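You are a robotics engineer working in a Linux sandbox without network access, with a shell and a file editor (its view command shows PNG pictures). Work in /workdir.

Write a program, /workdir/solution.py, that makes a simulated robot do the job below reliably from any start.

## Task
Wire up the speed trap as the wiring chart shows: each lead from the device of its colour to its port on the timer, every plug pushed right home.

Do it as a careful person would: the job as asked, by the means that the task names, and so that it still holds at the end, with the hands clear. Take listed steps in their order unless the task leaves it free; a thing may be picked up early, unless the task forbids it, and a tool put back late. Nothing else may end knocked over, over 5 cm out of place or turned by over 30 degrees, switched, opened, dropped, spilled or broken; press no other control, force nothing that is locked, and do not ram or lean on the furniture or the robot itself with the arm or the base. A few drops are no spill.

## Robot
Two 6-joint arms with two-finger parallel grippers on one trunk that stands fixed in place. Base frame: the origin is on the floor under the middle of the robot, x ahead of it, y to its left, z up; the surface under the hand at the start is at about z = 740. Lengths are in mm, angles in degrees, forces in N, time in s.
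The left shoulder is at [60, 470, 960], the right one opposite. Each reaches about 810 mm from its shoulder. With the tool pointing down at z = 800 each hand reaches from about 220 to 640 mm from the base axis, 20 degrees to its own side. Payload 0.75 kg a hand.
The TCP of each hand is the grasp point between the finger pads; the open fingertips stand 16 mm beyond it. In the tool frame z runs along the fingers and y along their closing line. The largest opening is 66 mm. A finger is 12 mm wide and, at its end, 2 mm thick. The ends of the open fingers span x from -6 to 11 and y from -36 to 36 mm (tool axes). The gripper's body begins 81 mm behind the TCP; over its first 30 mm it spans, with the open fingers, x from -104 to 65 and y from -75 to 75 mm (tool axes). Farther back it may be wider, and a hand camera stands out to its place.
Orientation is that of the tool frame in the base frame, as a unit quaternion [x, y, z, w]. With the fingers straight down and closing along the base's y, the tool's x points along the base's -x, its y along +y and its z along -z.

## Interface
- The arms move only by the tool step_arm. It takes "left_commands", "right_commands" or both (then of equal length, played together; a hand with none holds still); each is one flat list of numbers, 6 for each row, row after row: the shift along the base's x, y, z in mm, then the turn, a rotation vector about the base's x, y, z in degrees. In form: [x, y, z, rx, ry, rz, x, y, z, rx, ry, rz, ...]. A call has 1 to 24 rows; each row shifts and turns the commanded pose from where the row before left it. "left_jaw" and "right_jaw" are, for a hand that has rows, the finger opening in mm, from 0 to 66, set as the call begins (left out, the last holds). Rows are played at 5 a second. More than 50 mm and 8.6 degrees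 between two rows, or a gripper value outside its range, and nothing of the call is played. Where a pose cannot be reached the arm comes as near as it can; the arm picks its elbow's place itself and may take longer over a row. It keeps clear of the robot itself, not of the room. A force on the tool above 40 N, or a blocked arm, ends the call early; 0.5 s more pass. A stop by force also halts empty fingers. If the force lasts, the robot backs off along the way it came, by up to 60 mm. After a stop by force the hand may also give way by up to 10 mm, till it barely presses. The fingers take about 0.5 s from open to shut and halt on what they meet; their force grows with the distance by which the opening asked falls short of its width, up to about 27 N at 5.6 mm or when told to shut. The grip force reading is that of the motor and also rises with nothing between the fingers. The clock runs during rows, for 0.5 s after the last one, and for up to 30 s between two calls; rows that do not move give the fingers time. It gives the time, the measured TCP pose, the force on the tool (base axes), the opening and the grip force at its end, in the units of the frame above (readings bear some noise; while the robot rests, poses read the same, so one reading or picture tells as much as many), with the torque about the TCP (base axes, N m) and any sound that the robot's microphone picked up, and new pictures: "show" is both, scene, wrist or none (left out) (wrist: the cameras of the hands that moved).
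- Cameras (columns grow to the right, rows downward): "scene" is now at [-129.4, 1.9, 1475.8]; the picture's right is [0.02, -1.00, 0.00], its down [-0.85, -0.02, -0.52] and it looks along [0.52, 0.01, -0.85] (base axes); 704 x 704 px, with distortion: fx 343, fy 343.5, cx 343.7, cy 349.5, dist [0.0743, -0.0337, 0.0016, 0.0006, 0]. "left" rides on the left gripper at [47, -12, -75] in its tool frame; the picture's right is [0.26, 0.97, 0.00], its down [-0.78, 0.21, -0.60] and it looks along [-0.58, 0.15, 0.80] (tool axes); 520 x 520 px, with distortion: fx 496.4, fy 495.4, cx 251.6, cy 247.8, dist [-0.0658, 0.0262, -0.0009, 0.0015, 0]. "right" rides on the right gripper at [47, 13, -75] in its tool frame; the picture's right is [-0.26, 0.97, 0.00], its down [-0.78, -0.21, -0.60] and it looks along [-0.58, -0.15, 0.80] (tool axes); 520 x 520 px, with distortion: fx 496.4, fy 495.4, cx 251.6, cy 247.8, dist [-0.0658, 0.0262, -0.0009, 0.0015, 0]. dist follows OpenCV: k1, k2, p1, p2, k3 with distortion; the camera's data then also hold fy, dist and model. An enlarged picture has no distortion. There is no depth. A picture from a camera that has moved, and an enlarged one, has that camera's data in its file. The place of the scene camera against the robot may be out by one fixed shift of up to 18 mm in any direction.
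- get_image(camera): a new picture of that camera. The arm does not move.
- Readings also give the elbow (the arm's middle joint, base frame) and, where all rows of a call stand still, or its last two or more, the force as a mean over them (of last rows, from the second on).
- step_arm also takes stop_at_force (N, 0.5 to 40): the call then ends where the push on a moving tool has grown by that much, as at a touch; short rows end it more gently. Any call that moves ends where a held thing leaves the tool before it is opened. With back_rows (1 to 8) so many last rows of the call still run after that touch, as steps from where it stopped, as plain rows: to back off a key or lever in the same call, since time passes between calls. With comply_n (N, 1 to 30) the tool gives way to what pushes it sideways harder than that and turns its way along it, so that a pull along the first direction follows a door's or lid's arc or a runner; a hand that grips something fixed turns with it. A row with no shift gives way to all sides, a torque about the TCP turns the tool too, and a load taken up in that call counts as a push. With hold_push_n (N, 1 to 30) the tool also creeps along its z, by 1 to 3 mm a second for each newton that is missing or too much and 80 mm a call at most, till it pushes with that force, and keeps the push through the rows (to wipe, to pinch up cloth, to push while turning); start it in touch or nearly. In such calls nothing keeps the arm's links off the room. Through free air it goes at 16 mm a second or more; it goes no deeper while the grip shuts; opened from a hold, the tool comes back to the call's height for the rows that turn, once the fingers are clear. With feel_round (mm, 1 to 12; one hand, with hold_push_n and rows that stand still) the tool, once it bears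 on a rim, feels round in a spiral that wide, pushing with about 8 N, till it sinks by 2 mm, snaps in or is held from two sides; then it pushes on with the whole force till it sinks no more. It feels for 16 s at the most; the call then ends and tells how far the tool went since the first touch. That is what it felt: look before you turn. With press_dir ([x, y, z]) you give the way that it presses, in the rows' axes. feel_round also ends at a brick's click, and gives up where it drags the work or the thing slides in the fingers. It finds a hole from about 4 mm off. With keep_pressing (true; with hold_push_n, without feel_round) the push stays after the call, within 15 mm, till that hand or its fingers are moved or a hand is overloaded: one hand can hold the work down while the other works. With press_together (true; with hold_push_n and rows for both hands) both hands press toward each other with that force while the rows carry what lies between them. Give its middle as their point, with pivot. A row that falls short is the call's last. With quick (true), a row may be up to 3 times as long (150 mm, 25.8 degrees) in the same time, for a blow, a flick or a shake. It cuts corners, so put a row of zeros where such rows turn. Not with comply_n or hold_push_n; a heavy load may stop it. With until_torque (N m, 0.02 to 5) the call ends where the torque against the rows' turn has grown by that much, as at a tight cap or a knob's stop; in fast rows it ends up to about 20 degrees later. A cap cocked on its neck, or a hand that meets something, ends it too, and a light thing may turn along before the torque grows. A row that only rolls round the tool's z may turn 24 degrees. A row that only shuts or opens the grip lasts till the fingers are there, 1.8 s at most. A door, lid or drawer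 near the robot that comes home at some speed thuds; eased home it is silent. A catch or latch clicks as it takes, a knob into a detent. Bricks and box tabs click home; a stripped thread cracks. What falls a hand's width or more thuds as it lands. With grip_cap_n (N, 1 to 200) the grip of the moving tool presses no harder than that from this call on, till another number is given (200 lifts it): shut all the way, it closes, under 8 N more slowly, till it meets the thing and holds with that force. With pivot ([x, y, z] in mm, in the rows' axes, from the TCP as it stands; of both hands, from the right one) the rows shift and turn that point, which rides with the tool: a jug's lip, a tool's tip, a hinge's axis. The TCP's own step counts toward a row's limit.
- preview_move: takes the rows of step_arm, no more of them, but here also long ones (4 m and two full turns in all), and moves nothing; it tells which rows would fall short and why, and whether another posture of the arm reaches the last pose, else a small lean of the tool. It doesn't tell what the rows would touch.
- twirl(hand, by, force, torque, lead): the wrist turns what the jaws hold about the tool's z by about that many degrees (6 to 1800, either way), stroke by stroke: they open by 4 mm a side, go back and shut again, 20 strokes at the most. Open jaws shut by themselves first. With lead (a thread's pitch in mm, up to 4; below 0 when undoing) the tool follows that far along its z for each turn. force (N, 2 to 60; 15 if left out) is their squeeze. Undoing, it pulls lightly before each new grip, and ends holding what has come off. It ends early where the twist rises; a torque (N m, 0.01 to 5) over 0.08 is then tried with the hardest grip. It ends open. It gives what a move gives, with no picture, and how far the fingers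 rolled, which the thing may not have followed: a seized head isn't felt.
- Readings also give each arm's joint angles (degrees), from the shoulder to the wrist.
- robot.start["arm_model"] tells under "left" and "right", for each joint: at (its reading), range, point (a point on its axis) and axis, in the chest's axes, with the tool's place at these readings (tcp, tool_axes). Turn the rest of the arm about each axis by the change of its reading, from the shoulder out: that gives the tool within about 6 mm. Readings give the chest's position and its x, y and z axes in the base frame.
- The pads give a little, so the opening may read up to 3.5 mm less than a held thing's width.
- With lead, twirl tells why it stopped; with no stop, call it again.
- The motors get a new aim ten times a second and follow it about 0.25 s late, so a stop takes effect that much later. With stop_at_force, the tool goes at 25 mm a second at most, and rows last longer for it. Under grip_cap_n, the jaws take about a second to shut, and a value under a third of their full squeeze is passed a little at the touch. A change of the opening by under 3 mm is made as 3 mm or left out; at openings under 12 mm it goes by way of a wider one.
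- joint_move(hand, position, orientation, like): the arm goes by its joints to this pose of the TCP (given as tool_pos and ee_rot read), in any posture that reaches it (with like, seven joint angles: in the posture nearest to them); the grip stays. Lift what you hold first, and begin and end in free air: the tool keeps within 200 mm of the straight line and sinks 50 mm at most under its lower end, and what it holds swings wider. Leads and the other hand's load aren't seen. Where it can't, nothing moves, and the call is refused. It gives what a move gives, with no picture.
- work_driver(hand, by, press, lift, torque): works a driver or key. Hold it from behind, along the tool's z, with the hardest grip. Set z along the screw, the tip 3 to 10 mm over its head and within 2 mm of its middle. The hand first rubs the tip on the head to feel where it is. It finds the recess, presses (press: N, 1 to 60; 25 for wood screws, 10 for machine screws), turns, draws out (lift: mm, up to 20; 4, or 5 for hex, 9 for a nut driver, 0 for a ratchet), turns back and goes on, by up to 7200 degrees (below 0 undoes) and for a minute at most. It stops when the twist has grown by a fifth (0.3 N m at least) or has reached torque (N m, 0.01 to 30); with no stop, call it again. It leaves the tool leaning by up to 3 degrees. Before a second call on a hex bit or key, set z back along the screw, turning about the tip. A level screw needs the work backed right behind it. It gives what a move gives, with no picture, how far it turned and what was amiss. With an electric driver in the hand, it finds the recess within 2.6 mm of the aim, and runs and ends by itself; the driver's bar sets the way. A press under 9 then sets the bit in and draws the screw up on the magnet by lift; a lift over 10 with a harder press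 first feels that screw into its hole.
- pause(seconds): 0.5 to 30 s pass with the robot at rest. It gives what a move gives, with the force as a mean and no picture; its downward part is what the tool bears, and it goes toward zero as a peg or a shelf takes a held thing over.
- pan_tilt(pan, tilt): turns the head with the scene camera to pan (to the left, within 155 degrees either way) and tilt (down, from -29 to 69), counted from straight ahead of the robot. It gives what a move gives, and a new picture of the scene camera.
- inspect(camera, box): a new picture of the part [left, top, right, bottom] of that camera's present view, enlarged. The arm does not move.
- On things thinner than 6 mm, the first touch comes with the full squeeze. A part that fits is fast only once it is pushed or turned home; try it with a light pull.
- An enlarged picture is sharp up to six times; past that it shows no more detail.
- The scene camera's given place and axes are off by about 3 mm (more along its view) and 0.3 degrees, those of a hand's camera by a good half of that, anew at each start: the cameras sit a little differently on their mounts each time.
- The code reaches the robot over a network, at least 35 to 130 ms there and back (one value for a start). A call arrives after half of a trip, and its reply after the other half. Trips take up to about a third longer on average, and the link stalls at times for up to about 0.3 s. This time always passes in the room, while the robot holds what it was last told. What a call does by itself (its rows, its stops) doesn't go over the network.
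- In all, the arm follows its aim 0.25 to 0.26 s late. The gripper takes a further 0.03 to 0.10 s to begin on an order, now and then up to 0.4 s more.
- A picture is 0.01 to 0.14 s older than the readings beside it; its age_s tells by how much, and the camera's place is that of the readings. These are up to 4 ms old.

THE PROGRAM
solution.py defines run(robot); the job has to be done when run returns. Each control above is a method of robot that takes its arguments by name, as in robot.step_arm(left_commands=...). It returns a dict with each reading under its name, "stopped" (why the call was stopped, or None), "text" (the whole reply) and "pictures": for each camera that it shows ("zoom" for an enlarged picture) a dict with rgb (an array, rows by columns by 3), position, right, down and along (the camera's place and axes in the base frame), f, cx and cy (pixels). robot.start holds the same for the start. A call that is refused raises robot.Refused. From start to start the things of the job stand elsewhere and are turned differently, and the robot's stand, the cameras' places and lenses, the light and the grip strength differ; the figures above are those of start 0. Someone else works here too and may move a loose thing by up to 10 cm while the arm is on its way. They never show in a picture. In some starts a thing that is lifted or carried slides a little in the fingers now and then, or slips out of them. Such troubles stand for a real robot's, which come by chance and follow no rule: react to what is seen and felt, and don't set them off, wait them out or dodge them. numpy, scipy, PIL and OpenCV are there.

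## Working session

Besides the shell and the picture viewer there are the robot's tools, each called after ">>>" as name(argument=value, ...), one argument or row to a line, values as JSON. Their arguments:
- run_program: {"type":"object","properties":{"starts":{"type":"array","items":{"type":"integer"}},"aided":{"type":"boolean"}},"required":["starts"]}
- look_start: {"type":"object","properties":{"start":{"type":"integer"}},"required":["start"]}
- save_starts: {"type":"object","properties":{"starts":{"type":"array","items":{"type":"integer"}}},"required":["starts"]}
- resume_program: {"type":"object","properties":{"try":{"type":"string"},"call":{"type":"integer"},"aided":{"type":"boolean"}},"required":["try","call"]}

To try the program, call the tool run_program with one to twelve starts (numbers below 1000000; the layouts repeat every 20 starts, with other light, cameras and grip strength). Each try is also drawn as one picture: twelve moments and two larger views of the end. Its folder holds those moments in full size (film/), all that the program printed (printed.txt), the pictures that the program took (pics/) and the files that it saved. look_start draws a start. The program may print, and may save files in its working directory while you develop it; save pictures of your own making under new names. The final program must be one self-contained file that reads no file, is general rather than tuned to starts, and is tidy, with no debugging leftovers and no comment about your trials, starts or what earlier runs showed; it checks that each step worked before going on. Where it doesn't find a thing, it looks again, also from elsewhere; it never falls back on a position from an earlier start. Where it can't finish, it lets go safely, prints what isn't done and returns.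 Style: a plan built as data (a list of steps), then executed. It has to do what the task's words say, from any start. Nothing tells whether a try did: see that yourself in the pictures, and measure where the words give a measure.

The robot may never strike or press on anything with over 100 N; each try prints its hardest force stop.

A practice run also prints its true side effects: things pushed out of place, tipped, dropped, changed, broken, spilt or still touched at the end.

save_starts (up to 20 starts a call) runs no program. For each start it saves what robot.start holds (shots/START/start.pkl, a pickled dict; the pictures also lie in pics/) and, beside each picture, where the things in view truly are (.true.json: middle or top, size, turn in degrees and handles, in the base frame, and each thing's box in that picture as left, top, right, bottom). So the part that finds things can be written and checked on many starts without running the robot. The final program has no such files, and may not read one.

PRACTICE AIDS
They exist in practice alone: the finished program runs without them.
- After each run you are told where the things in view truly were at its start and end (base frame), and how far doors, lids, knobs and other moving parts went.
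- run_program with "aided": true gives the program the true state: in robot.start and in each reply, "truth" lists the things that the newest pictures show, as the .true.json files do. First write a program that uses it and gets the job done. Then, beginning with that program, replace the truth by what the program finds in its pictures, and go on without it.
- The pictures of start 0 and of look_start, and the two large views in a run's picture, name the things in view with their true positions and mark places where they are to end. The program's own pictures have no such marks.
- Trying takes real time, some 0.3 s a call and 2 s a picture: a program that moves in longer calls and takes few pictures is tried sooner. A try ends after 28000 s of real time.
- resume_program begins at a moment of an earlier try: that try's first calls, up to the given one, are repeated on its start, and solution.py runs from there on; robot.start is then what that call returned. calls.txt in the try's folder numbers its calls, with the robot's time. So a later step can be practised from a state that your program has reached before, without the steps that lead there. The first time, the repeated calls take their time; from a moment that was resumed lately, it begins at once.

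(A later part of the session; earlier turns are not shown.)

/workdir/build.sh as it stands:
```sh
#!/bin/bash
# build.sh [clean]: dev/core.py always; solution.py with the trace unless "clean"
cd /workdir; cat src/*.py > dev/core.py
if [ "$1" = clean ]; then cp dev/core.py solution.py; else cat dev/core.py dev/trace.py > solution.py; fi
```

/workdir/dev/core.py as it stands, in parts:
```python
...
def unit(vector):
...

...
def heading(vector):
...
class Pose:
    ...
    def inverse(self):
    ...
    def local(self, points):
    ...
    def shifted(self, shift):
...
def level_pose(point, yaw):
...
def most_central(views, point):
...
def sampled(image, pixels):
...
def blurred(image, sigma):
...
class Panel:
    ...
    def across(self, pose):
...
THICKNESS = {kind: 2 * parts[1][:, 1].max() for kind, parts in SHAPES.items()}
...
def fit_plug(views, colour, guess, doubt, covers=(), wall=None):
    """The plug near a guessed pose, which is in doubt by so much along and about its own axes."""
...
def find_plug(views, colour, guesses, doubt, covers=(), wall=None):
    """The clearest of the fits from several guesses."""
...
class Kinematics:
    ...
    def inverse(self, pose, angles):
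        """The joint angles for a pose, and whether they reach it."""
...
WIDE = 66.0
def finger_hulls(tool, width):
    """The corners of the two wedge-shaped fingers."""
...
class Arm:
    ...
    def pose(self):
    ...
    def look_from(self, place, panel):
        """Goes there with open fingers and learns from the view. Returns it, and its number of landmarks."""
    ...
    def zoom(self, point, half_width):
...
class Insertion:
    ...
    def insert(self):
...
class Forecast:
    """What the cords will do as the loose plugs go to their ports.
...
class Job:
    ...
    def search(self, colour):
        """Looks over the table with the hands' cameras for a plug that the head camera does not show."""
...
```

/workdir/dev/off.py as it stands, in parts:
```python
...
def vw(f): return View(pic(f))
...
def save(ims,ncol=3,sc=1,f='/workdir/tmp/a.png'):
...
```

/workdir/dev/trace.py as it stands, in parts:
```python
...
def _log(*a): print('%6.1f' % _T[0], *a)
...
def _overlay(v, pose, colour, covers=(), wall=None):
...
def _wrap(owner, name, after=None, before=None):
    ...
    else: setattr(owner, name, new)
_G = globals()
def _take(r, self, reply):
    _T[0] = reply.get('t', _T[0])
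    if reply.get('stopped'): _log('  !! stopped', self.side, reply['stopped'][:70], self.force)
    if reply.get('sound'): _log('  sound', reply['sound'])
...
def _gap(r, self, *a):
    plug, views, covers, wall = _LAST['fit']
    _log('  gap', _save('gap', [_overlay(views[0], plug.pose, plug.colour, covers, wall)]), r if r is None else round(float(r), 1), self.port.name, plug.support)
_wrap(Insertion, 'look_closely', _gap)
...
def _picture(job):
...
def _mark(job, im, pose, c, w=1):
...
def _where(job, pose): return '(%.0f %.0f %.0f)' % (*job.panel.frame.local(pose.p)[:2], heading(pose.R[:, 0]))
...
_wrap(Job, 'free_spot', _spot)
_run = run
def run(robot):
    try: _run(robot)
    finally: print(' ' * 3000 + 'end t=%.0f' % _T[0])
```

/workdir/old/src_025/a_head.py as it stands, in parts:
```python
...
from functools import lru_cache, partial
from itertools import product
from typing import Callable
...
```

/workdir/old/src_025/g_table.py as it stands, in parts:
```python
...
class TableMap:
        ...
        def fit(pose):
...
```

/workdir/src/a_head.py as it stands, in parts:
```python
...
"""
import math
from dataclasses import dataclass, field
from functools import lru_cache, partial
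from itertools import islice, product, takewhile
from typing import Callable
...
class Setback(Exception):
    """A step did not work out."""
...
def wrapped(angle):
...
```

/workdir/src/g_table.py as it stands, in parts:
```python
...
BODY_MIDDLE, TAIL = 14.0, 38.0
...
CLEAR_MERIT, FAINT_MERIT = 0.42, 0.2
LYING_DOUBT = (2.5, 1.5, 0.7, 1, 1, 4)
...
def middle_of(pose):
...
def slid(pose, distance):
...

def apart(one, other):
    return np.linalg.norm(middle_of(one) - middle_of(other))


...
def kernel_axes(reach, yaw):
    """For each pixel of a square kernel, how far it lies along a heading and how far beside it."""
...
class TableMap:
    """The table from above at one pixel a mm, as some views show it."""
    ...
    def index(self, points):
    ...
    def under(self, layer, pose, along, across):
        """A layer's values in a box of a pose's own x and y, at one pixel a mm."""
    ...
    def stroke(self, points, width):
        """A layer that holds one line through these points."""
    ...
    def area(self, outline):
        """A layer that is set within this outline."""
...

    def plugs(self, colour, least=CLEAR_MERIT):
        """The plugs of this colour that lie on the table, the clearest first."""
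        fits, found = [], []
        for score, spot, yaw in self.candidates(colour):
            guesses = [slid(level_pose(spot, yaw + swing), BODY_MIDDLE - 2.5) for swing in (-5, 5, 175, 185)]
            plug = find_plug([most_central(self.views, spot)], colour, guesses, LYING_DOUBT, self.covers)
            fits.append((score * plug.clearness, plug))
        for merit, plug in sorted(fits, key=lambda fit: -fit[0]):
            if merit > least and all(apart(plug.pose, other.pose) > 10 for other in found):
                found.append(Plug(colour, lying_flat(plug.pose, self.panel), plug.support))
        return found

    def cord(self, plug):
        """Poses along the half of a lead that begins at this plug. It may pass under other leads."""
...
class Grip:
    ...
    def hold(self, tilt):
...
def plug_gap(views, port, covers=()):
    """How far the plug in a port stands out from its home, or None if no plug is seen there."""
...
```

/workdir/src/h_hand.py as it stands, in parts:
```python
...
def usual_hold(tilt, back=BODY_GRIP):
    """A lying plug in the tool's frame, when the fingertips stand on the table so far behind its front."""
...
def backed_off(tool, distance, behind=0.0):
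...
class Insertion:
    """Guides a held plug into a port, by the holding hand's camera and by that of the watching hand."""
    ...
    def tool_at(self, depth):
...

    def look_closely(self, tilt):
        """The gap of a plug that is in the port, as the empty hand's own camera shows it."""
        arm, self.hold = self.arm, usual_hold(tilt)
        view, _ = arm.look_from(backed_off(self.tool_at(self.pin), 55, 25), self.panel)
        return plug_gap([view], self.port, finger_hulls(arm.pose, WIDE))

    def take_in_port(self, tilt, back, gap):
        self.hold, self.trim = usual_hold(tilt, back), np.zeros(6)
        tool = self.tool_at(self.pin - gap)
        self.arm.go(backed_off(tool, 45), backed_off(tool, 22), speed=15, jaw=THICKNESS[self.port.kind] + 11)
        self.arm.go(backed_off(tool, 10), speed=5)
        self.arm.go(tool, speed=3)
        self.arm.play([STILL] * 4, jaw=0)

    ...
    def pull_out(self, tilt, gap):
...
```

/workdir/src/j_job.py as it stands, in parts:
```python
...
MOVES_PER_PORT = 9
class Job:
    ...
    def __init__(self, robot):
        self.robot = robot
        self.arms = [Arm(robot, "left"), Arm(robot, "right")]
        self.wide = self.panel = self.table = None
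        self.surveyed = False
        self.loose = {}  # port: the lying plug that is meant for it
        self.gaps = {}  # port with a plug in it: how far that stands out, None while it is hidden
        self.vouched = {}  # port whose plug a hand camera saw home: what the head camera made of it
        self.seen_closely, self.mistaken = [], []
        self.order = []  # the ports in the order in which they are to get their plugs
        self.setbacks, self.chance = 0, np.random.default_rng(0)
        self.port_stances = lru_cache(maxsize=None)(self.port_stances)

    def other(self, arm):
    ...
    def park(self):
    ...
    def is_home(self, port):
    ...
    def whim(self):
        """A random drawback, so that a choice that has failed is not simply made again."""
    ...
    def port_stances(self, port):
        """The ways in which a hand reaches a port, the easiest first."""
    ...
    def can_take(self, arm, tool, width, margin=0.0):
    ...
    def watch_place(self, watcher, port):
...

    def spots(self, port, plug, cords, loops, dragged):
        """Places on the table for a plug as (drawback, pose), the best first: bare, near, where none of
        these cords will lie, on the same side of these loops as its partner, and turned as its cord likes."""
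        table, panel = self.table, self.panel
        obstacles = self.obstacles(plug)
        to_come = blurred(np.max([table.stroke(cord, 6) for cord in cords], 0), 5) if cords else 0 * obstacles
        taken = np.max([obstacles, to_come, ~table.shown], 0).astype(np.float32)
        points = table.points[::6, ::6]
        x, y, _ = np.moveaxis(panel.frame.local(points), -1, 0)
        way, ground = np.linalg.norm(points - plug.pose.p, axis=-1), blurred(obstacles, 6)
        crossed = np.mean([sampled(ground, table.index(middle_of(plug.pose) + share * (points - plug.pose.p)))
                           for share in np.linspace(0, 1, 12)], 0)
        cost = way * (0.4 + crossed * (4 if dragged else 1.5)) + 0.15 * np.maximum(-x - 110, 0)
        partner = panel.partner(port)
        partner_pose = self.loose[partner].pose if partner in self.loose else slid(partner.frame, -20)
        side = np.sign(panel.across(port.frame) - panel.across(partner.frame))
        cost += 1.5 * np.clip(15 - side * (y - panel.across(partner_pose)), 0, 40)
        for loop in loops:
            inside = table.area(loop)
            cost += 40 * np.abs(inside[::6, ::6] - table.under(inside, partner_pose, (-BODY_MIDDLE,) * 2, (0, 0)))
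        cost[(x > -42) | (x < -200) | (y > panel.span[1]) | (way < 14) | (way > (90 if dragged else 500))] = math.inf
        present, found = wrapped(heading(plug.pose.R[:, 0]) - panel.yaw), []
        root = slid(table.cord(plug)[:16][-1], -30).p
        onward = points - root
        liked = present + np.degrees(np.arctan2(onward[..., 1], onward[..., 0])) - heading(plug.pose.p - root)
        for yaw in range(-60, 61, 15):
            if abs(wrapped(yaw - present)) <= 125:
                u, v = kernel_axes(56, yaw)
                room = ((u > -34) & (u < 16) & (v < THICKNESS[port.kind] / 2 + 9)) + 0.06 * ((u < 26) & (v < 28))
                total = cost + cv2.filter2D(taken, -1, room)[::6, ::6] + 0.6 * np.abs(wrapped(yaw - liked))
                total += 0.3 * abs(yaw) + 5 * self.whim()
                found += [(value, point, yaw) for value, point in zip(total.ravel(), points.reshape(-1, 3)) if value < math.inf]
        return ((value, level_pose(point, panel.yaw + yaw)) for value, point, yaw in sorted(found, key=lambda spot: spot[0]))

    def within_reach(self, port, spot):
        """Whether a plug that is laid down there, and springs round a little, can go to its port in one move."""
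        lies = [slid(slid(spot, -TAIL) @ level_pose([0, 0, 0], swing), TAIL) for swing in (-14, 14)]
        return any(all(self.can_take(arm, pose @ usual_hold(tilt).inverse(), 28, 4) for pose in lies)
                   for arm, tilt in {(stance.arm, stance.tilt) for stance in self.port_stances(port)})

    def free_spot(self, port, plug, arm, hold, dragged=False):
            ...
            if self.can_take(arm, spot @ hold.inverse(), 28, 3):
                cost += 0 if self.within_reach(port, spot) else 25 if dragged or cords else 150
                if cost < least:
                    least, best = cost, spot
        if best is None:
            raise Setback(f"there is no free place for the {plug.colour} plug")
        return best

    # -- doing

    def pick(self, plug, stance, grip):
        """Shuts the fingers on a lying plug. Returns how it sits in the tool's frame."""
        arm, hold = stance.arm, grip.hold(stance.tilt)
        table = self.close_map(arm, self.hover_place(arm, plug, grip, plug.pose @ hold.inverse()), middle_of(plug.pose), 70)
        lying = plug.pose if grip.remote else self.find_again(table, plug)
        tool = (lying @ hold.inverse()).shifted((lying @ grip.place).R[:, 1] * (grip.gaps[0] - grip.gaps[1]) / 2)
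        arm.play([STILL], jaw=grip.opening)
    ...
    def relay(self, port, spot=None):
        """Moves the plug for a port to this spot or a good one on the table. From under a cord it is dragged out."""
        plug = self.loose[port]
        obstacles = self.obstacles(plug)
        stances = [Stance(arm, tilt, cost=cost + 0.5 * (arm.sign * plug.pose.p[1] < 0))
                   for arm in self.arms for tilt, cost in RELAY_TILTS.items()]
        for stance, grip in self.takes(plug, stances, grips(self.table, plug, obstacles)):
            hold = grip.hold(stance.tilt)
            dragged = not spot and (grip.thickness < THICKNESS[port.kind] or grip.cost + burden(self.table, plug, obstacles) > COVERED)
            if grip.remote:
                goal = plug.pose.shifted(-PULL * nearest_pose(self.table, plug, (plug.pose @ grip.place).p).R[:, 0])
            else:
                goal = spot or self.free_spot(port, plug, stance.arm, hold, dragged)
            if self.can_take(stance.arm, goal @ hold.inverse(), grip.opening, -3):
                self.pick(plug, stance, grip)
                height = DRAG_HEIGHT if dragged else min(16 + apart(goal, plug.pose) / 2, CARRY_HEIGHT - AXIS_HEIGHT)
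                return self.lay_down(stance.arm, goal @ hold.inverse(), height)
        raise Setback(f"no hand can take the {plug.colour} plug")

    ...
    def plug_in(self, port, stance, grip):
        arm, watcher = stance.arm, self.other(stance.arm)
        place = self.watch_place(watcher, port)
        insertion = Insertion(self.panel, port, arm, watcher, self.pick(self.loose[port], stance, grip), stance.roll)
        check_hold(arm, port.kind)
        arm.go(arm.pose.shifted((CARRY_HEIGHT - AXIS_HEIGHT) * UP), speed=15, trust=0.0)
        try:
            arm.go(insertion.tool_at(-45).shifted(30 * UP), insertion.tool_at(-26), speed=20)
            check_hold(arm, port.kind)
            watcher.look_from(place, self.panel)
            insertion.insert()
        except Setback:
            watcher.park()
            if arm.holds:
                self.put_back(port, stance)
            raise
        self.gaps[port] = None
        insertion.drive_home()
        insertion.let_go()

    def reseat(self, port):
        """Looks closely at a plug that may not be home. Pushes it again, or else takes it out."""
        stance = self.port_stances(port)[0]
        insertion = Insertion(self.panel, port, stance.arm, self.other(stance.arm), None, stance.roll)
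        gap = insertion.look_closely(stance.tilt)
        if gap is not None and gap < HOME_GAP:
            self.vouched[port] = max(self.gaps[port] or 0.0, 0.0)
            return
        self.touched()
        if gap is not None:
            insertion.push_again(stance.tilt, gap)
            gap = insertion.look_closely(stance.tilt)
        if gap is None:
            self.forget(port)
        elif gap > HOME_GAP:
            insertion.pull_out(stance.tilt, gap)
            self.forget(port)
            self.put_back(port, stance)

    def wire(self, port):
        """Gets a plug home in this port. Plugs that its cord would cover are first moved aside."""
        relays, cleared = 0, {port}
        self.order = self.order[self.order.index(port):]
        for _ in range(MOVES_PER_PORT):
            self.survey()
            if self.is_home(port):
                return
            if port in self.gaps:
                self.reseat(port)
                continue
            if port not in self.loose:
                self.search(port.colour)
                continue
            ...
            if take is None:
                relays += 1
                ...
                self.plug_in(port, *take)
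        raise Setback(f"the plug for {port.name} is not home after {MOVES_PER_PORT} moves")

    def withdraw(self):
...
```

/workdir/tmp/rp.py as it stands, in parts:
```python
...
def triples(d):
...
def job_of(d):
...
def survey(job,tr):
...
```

```bash
cd /workdir && python3 - <<'E'
def sub(p, *pairs):
    s=open(p).read()
    for a,b in pairs:
        assert s.count(a)==1,(p,a,s.count(a)); s=s.replace(a,b)
    open(p,'w').write(s)
sub('src/g_table.py',('''    def plugs(self, colour, least=CLEAR_MERIT):''','''    def rooted(self, plug):
        """How much more of its cord shows behind a plug than before it."""
        behind, before = (self.under(self.thick[plug.colour], plug.pose, along, (-5, 5)).max(1).mean()
                          for along in ((-47, -36), (8, 19)))
        return behind - before

    def plugs(self, colour, least=CLEAR_MERIT):'''),
('''            guesses = [slid(level_pose(spot, yaw + swing), BODY_MIDDLE - 2.5) for swing in (-5, 5, 175, 185)]
            plug = find_plug([most_central(self.views, spot)], colour, guesses, LYING_DOUBT, self.covers)
''','''            guesses = [slid(level_pose(spot, yaw + swing), BODY_MIDDLE - 2.5) for swing in (-5, 5, 175, 185)]
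            ways = [fit_plug([most_central(self.views, spot)], colour, guess, LYING_DOUBT, self.covers) for guess in guesses]
            plug = max(ways, key=lambda way: way.clearness + 0.2 * self.rooted(way))
'''))
E
./build.sh; cat > tmp/t26.py <<'E'
import sys; sys.path.insert(0,'/workdir/tmp')
from rp import *
import re
os.chdir('/workdir/tmp')
old=TableMap.rooted
def rt(self,p):
    r=old(self,p)
    if V[0] and p.clearness>0.3: print('      ',p.colour,self.panel.frame.local(p.pose.p)[:2].round(),round(heading(p.pose.R[:,0])),'cl %.2f root %.2f'%(p.clearness,r))
    return r
TableMap.rooted=rt; V=[0]
for d,k in (('026_start3',2),('026_start18',5)):
    d='/workdir/runs/'+d; job=job_of(d); V[0]=0; survey(job,triples(d)[k]); V[0]=1; print(d); job.table.plugs('white')
d='/workdir/runs/026_start1'; job=job_of(d)
L=[l for l in open(d+'/printed.txt') if 'learn' in l]
for f,side,l in (('718_left','left',L[-2]),('726_right','right',L[-1])):
    arm=job.arms[side=='right']; arm.fit.mean[:9]=np.array(re.search(r'\[(.*)\]',l)[1].split(),float)
    v=off.vw(d+'/pics/'+f); tool=v.pose@(arm.read.inverse()@arm.lens.pose).inverse()
    arm.angles=arm.chain.inverse(tool,arm.resting_angles)[0]; v.pose=arm.pose@arm.fit.seat
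    spot=np.array([-135,-160]); t=TableMap([v],job.panel,spot-70,spot+70,finger_hulls(arm.pose,WIDE)); print(f); t.plugs('green')
E
python3 tmp/t26.py
```

```text
/workdir/runs/026_start3
       white [-129.  167.] -147 cl 0.53 root -0.84
       white [-126.  168.] -146 cl 0.58 root -0.88
       white [-107.  178.] 25 cl 0.35 root 0.49
       white [-108.  180.] 33 cl 0.49 root 0.67
/workdir/runs/026_start18
       white [-74. -63.] -9 cl 0.67 root 0.89
       white [-74. -63.] -8 cl 0.66 root 0.89
       white [-99. -59.] 170 cl 0.45 root -0.91
       white [-99. -59.] 172 cl 0.45 root -0.90
718_left
       green [-133. -173.] -87 cl 0.32 root 0.89
       green [-133. -173.] -87 cl 0.32 root 0.88
       green [-135. -147.] 94 cl 0.42 root -0.90
       green [-135. -150.] 95 cl 0.37 root -0.92
726_right
       green [-135. -170.] -87 cl 0.56 root 0.92
       green [-135. -170.] -87 cl 0.55 root 0.92
       green [-136. -146.] 92 cl 0.30 root -0.97
       green [-136. -143.] 94 cl 0.33 root -0.94
```

```bash
cd /workdir && cat > tmp/sub.py <<'E'
def sub(p, *pairs):
    s=open(p).read()
    for a,b in pairs:
        assert s.count(a)==1,(p,a,s.count(a)); s=s.replace(a,b)
    open(p,'w').write(s)
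def between(p,a,b,new):
    s=open(p).read(); i=s.index(a); j=s.index(b,i); open(p,'w').write(s[:i]+new+s[j:])
E
python3 - <<'E'
import sys; sys.path.insert(0,'tmp')
from sub import *
sub('src/g_table.py',('0.2 * self.rooted(way)','0.3 * self.rooted(way)'),
('''def apart(one, other):''','''def swung(pose, angle):
    """A lying plug's pose after it has turned about its tail."""
    return slid(slid(pose, -TAIL) @ level_pose([0, 0, 0], angle), TAIL)


def apart(one, other):'''))
between('src/j_job.py','    def spots(self, port','    # -- doing','''    def spots(self, port, plug, cords, loops, dragged):
        """Places on the table for a plug as (drawback, pose, the turn that its cord will give it), the best
        first: bare, near, not tried yet, where none of these cords will lie, and on the same side of these
        loops as its partner."""
        table, panel = self.table, self.panel
        obstacles = self.obstacles(plug)
        to_come = blurred(np.max([table.stroke(cord, 6) for cord in cords], 0), 5) if cords else 0 * obstacles
        taken = np.max([obstacles, to_come, ~table.shown], 0).astype(np.float32)
        points = table.points[::6, ::6]
        x, y, _ = np.moveaxis(panel.frame.local(points), -1, 0)
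        way, ground = np.linalg.norm(points - plug.pose.p, axis=-1), blurred(obstacles, 6)
        crossed = np.mean([sampled(ground, table.index(middle_of(plug.pose) + share * (points - plug.pose.p)))
                           for share in np.linspace(0, 1, 12)], 0)
        cost = way * (0.4 + crossed * (4 if dragged else 1.5)) + 0.15 * np.maximum(-x - 110, 0)
        partner = panel.partner(port)
        partner_pose = self.loose[partner].pose if partner in self.loose else slid(partner.frame, -20)
        side = np.sign(panel.across(port.frame) - panel.across(partner.frame))
        cost += 1.5 * np.clip(15 - side * (y - panel.across(partner_pose)), 0, 40)
        for loop in loops:
            inside = table.area(loop)
            cost += 40 * np.abs(inside[::6, ::6] - table.under(inside, partner_pose, (-BODY_MIDDLE,) * 2, (0, 0)))
        for tried in self.laid[port]:
            cost += 50 * np.exp(-(np.linalg.norm(points - tried.p, axis=-1) / 35) ** 2)
        cost[(x > -42) | (x < -200) | (y > panel.span[1]) | (way < 14) | (way > (90 if dragged else 500))] = math.inf
        present, found = wrapped(heading(plug.pose.R[:, 0]) - panel.yaw), []
        root = slid(table.cord(plug)[:16][-1], -30).p
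        bearing = np.degrees(np.arctan2(points[..., 1] - root[1], points[..., 0] - root[0]))
        liked = present + 35 * np.tanh(wrapped(bearing - heading(plug.pose.p - root)) / 35)
        for yaw in range(-75, 76, 15):
            if abs(wrapped(yaw - present)) <= 125:
                u, v = kernel_axes(56, yaw)
                room = ((u > -34) & (u < 16) & (v < THICKNESS[port.kind] / 2 + 9)) + 0.06 * ((u < 26) & (v < 28))
                spring = wrapped(liked - yaw)
                total = cost + cv2.filter2D(taken, -1, room)[::6, ::6] + np.abs(spring) + 0.3 * abs(yaw) + 5 * self.whim()
                found += [(total[at], points[at], yaw, spring[at]) for at in zip(*np.nonzero(total < math.inf))]
        for value, point, yaw, spring in sorted(found, key=lambda spot: spot[0]):
            yield value, level_pose(point, panel.yaw + yaw), spring

    def free_spot(self, port, plug, arm, hold, dragged=False):
        """Where this hand best lays a plug down; if it can, where one move will take it to its port."""
        cords, loops = Forecast(self.panel, self.table, self.loose).before(port, self.order)
        takers = {(stance.arm, stance.tilt) for stance in self.port_stances(port)}

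        @lru_cache(maxsize=None)
        def beyond_reach(x, y, yaw):
            pose = level_pose([x, y, plug.pose.p[2]], yaw)
            return not any(self.can_take(taker, pose @ usual_hold(tilt).inverse(), 28, 4) for taker, tilt in takers)

        least, best = math.inf, None
        for cost, spot, spring in self.spots(port, plug, cords, loops, dragged):
            if cost > least:
                break
            lies = [swung(spot, 0.8 * spring + doubt) for doubt in (-20, 0, 20)]
            misses = sum(beyond_reach(*(12 * np.rint(np.r_[lie.p[:2], heading(lie.R[:, 0])] / 12))) for lie in lies)
            cost += misses * (10 if dragged or cords else 70)
            if cost < least and self.can_take(arm, spot @ hold.inverse(), 28, 3):
                least, best = cost, spot
        if best is None:
            raise Setback(f"there is no free place for the {plug.colour} plug")
        return best

''')
sub('src/j_job.py',('''        self.order = []  #''','''        self.laid = defaultdict(list)  # port: the spots to which its plug has been moved
        self.order = []  #'''),
('''                self.pick(plug, stance, grip)
                height''','''                self.pick(plug, stance, grip)
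                self.laid[port].append(goal)
                height'''),
('''        for _ in range(MOVES_PER_PORT):
            self.survey()
            if self.is_home(port):
                return
''','''        for moves in count():
            self.survey()
            if self.is_home(port):
                return
            if moves == MOVES_PER_PORT:
                raise Setback(f"the plug for {port.name} is not home after {moves} moves")
'''),
('''        raise Setback(f"the plug for {port.name} is not home after {MOVES_PER_PORT} moves")
''',''),
('''        stance = self.port_stances(port)[0]
        insertion = Insertion(self.panel, port, stance.arm, self.other(stance.arm), None, stance.roll)
        gap = insertion.look_closely(stance.tilt)
''','''        stance = self.port_stances(port)[0]
        watcher = self.other(stance.arm)
        insertion = Insertion(self.panel, port, stance.arm, watcher, None, stance.roll)
        place = self.watch_place(watcher, port)
        gap = insertion.look_closely(stance.tilt, place)
'''),
('''            gap = insertion.look_closely(stance.tilt)
        if gap is None''','''            gap = insertion.look_closely(stance.tilt, place)
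        if gap is None'''),
('''            insertion.pull_out(stance.tilt, gap)
''','''            watcher.park()
            insertion.pull_out(stance.tilt, gap)
'''))
sub('src/a_head.py',('import math\n','import math\nfrom collections import defaultdict\n'),('import islice, product','import count, product'))
between('src/h_hand.py','    def look_closely(','    def take_in_port','''    def look_closely(self, tilt, watch_place):
        """The gap of a plug that is in the port, as the cameras of the two empty hands show it."""
        arm, self.hold = self.arm, usual_hold(tilt)
        above, _ = arm.look_from(backed_off(self.tool_at(self.pin), 55, 25), self.panel)
        wide, _ = self.watcher.look_from(watch_place, self.panel)
        aside = self.watcher.zoom(slid(self.port.frame, -12).p, 42)
        aside.pose = wide.pose
        return plug_gap([above, aside], self.port, finger_hulls(arm.pose, WIDE))

''')
sub('dev/trace.py',("[_overlay(views[0], plug.pose, plug.colour, covers, wall)]), r if","[_overlay(v, plug.pose, plug.colour, covers, wall) for v in views]), r if"),
("    if reply.get('stopped')","    if _T[0] > 1750: raise _Late()\n    if reply.get('stopped')"),
("_G = globals()","_G = globals()\nclass _Late(BaseException): pass"),
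("    finally: print","    except _Late: print('LATE')\n    finally: print"))
E
grep -n "count" src/*.py | grep -v "^src/a_head" | cut -c1-140
```

```text
src/b_view.py:85:    labels, count = ndimage.label((score == ndimage.maximum_filter(score, spacing)) & (score > least))
src/b_view.py:86:    tops = ndimage.maximum_position(score, labels, np.arange(1, count + 1))
src/c_panel.py:93:        labels, count = ndimage.label(mask)
src/c_panel.py:94:        if count == 0:
src/c_panel.py:96:        spots = points[labels == 1 + np.argmax(np.bincount(labels.ravel())[1:])]
src/d_locate.py:79:            change, known, count = fit_camera(view, landmarks(view, panel, known), guess, covariance)
src/d_locate.py:81:            if count == 0:
src/d_locate.py:83:        found.append((change, known, count))
src/d_locate.py:84:        if count >= 4 or np.trace(covariance[3:, 3:]) < 2:
src/d_locate.py:86:    change, known, count = max(found, key=lambda fit: fit[2])
src/d_locate.py:88:    return change, known, count
src/f_arm.py:100:        change, after, count = locate_camera(view, panel, before)
src/f_arm.py:101:        if count >= 2:
src/f_arm.py:105:        return count
src/f_arm.py:181:        """Rows that bring the aim to these angles. Shifts count in tenths of a mm, as the robot takes them."""
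src/f_arm.py:184:        count = max(1, math.ceil(np.linalg.norm(change[:3]) / speed), math.ceil(np.linalg.norm(change[3:]) / 7))
src/f_arm.py:186:        for share in np.arange(1, count + 1) / count:
src/f_arm.py:247:        count = math.ceil(np.linalg.norm(vector) / speed)
src/f_arm.py:248:        row = np.r_[np.round(vector / count, 1), 0, 0, 0]
src/f_arm.py:249:        self.aim = self.aim.shifted(count * row[:3])
src/f_arm.py:250:        self.play([row] * count + [STILL], **options)
src/g_table.py:204:# Places along the body, counted back from its front, and gaps beside it, each with its drawback.
src/g_table.py:231:    The pin mirrors the devices, so the strips beside it count in its stead."""
src/i_order.py:122:        cords = [half for count, other in enumerate(earlier, 1) for half in self.cords(other.colour, earlier[:count])]
src/j_job.py:388:        for moves in count():
```

```bash
cd /workdir && python3 - <<'E'
import sys; sys.path.insert(0,'tmp')
from sub import *
sub('src/a_head.py',('import count, product','import product'))
sub('src/j_job.py',('for moves in count():','for moves in range(MOVES_PER_PORT + 1):'),
('''            self.vouched[port] = max(self.gaps[port] or 0.0, 0.0)
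            return
''','''            self.vouched[port] = max(self.gaps[port] or 0.0, 0.0)
            return self.park()
'''))
s=open('dev/trace.py').read()
s=s.replace("_run = run\n","""def _test(r, self, port, *a):
    if port.kind == 'flat' or port.name == 'START':
        self.survey(); _log('TEST')
        if port in self.gaps: self.reseat(port)
_wrap(Job, 'plug_in', _test)
_run = run
""")
open('dev/trace.py','w').write(s)
E
./build.sh; cat > tmp/t27.py <<'E'
import sys; sys.path.insert(0,'/workdir/tmp')
from rp import *
os.chdir('/workdir/tmp'); ims=[]
for a in sys.argv[1:]:
    d,k,name,side,drag=a.split(':'); d='/workdir/runs/'+d.replace('_','_start'); job=job_of(d); survey(job,triples(d)[int(k)])
    port=job.panel.ports[name.replace('_',' ')]; job.order=[port]; plug=job.loose[port]; im=S._picture(job)
    for i in range(3):
        t0=time.time(); sp=job.free_spot(port,plug,job.arms[side=='r'],usual_hold(18),drag=='d'); job.laid[port].append(sp)
        print(a,S._where(job,plug.pose),S._where(job,sp),'%.1f'%(time.time()-t0)); S._mark(job,im,sp,(0,0,0),3-i)
    ims.append(im)
off.save(ims,3,0.5)
E
python3 tmp/t27.py 026_17:14:timer_OUT:r:n 026_18:19:timer_OUT:r:n 026_8:17:timer_OUT:r:n 026_17:9:timer_FINISH:l:d 026_10:4:POWER:l:d 026_18:7:FINISH:l:n
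```

```text
026_17:14:timer_OUT:r:n (-65 -195 -14) (-136 -219 -30) 1.2
026_17:14:timer_OUT:r:n (-65 -195 -14) (-184 -201 -15) 1.7
026_17:14:timer_OUT:r:n (-65 -195 -14) (-106 -213 -45) 1.7
026_18:19:timer_OUT:r:n (-35 -200 -5) (-184 -195 -30) 1.3
026_18:19:timer_OUT:r:n (-35 -200 -5) (-124 -33 30) 1.6
026_18:19:timer_OUT:r:n (-35 -200 -5) (-178 -51 30) 2.3
026_8:17:timer_OUT:r:n (-65 -182 16) (-106 -225 -15) 1.6
026_8:17:timer_OUT:r:n (-65 -182 16) (-154 -237 0) 2.1
026_8:17:timer_OUT:r:n (-65 -182 16) (-64 -213 -30) 1.6Traceback (most recent call last):
  File "/workdir/tmp/t27.py", line 6, in <module>
    port=job.panel.ports[name.replace('_',' ')]; job.order=[port]; plug=job.loose[port]; im=S._picture(job)
                                                                        ~~~~~~~~~^^^^^^
KeyError: Port(name='timer FINISH', colour='red', frame=Pose(p=array([495.42,  21.8 , 776.64]), R=array([[ 1.,  0.,  0.],
       [-0.,  1., -0.],
       [-0.,  0.,  1.]])))
```

View /workdir/tmp/a.png

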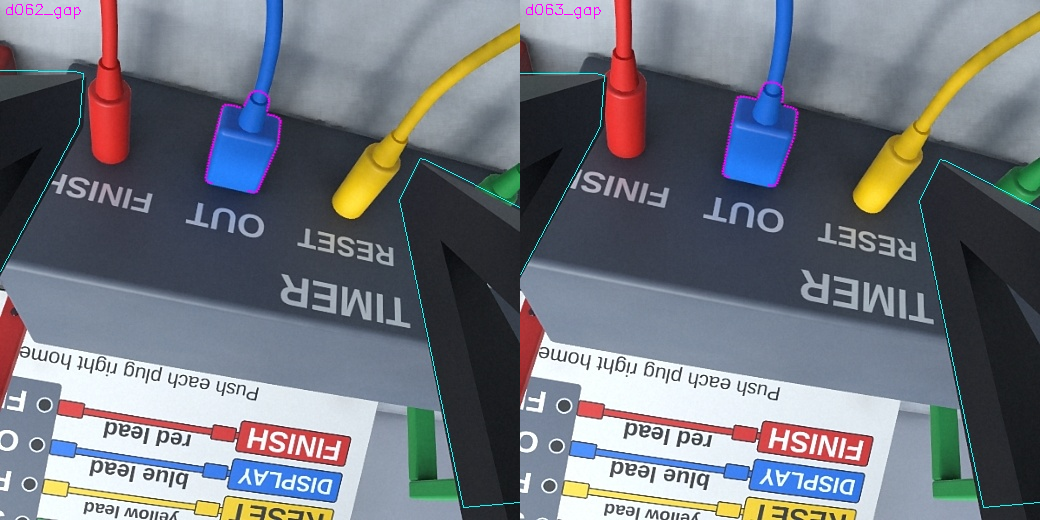

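```bash
cd /workdir && python3 - <<'E'
import sys; sys.path.insert(0,'tmp')
from sub import *
sub('src/j_job.py',('''            lies = [swung(spot, 0.8 * spring + doubt) for doubt in (-20, 0, 20)]
''','''            recoil = 15 * unit(plug.pose.p - spot.p)
            lies = [swung(spot, 0.8 * spring + doubt).shifted(recoil) for doubt in (-30, -12, 12, 30)]
'''),('misses * (10 if dragged or cords else 70)','misses * (7 if dragged or cords else 70)'))
s=open('tmp/t27.py').read()
s=s.replace("survey(job,triples(d)[int(k)])","T=triples(d); survey(job,T[int(k)]); print(len(T),[p.name for p in job.loose])").replace("job.order=[port]; plug=job.loose[port]","job.order=[port]\n    if port not in job.loose: continue\n    plug=job.loose[port]")
open('tmp/t27.py','w').write(s)
E
./build.sh; python3 tmp/t27.py 026_17:14:timer_OUT:r:n 026_18:19:timer_OUT:r:n 026_8:16:timer_OUT:r:n 026_3:4:START:r:n 026_10:4:POWER:l:d 026_18:7:FINISH:l:n
```

```text
141 ['timer OUT']
026_17:14:timer_OUT:r:n (-65 -195 -14) (-160 -207 -30) 2.6
026_17:14:timer_OUT:r:n (-65 -195 -14) (-94 -57 15) 2.1
026_17:14:timer_OUT:r:n (-65 -195 -14) (-196 -231 -45) 3.0
46 ['RESET', 'timer RESET', 'timer OUT', 'DISPLAY']
026_18:19:timer_OUT:r:n (-35 -200 -5) (-172 -189 -45) 2.5
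026_18:19:timer_OUT:r:n (-35 -200 -5) (-148 -21 30) 2.7
026_18:19:timer_OUT:r:n (-35 -200 -5) (-148 -63 0) 4.4
19 ['timer OUT']
026_8:16:timer_OUT:r:n (-81 -183 26) (-64 -27 45) 4.6
026_8:16:timer_OUT:r:n (-81 -183 26) (-130 3 60) 6.3
026_8:16:timer_OUT:r:n (-81 -183 26) (-64 -219 -15) 6.1
17 ['START', 'timer START', 'RESET', 'timer RESET', 'timer OUT', 'DISPLAY', 'timer FINISH', 'FINISH']
026_3:4:START:r:n (-77 -62 18) (-142 -52 15) 1.8
026_3:4:START:r:n (-77 -62 18) (-184 -52 45) 2.2
026_3:4:START:r:n (-77 -62 18) (-118 -64 -15) 2.2
17 ['POWER', 'START', 'timer START', 'timer RESET', 'timer OUT', 'DISPLAY', 'timer FINISH', 'FINISH']
026_10:4:POWER:l:d (-78 172 18) (-76 141 0) 0.8
026_10:4:POWER:l:d (-78 172 18) (-124 117 0) 0.2
026_10:4:POWER:l:d (-78 172 18) (-46 123 0) 0.3
46 ['timer OUT']
```

View /workdir/tmp/a.png

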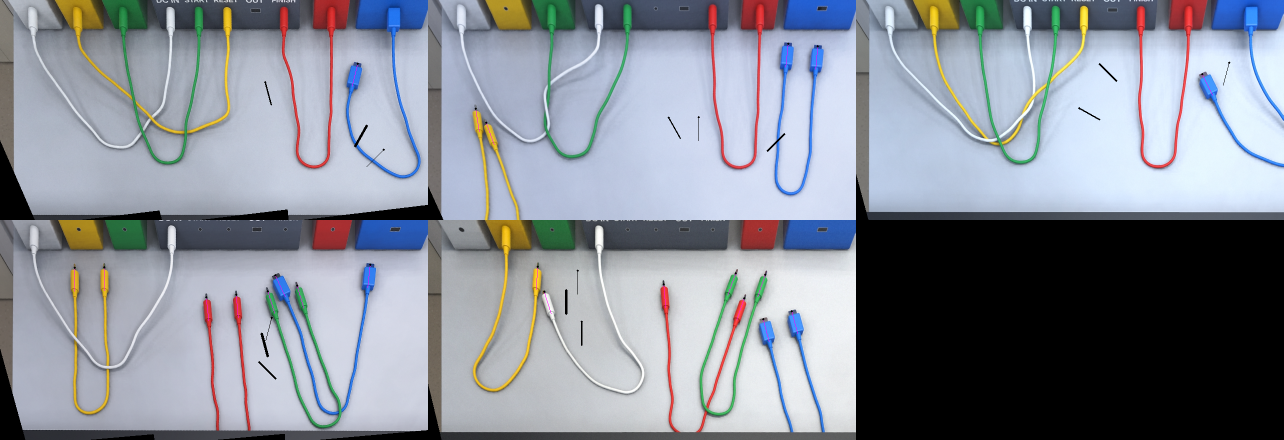

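```bash
cd /workdir && python3 - <<'E'
import sys; sys.path.insert(0,'tmp')
from sub import *
sub('src/j_job.py',('''        bearing = np.degrees''','''        cost += 1.5 * np.maximum((points - plug.pose.p) @ unit(root - plug.pose.p) - 45, 0)
        bearing = np.degrees'''))
E
./build.sh; python3 tmp/t27.py 026_17:14:timer_OUT:r:n 026_17:40:timer_OUT:r:n 026_18:19:timer_OUT:r:n 026_18:30:timer_OUT:r:n 026_3:4:START:r:n
```

```text
141 ['timer OUT']
026_17:14:timer_OUT:r:n (-65 -195 -14) (-94 -57 15) 2.0
026_17:14:timer_OUT:r:n (-65 -195 -14) (-112 -219 -75) 2.6
026_17:14:timer_OUT:r:n (-65 -195 -14) (-118 -33 15) 2.9
141 ['timer OUT']
026_17:40:timer_OUT:r:n (-65 -198 -15) (-94 -57 15) 2.2
026_17:40:timer_OUT:r:n (-65 -198 -15) (-118 -219 -75) 3.3
026_17:40:timer_OUT:r:n (-65 -198 -15) (-112 -33 15) 2.9
46 ['RESET', 'timer RESET', 'timer OUT', 'DISPLAY']
026_18:19:timer_OUT:r:n (-35 -200 -5) (-172 -189 -45) 8.2
026_18:19:timer_OUT:r:n (-35 -200 -5) (-148 -21 30) 6.8
026_18:19:timer_OUT:r:n (-35 -200 -5) (-148 -63 0) 7.9
46 ['timer OUT']
026_18:30:timer_OUT:r:n (-96 -179 -5) (-148 -51 15) 2.6
026_18:30:timer_OUT:r:n (-96 -179 -5) (-172 -9 30) 4.5
026_18:30:timer_OUT:r:n (-96 -179 -5) (-178 -63 0) 5.9
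17 ['START', 'timer START', 'RESET', 'timer RESET', 'timer OUT', 'DISPLAY', 'timer FINISH', 'FINISH']
026_3:4:START:r:n (-77 -62 18) (-130 -52 0) 1.9
026_3:4:START:r:n (-77 -62 18) (-118 -64 -15) 2.3
026_3:4:START:r:n (-77 -62 18) (-64 26 45) 1.8
```

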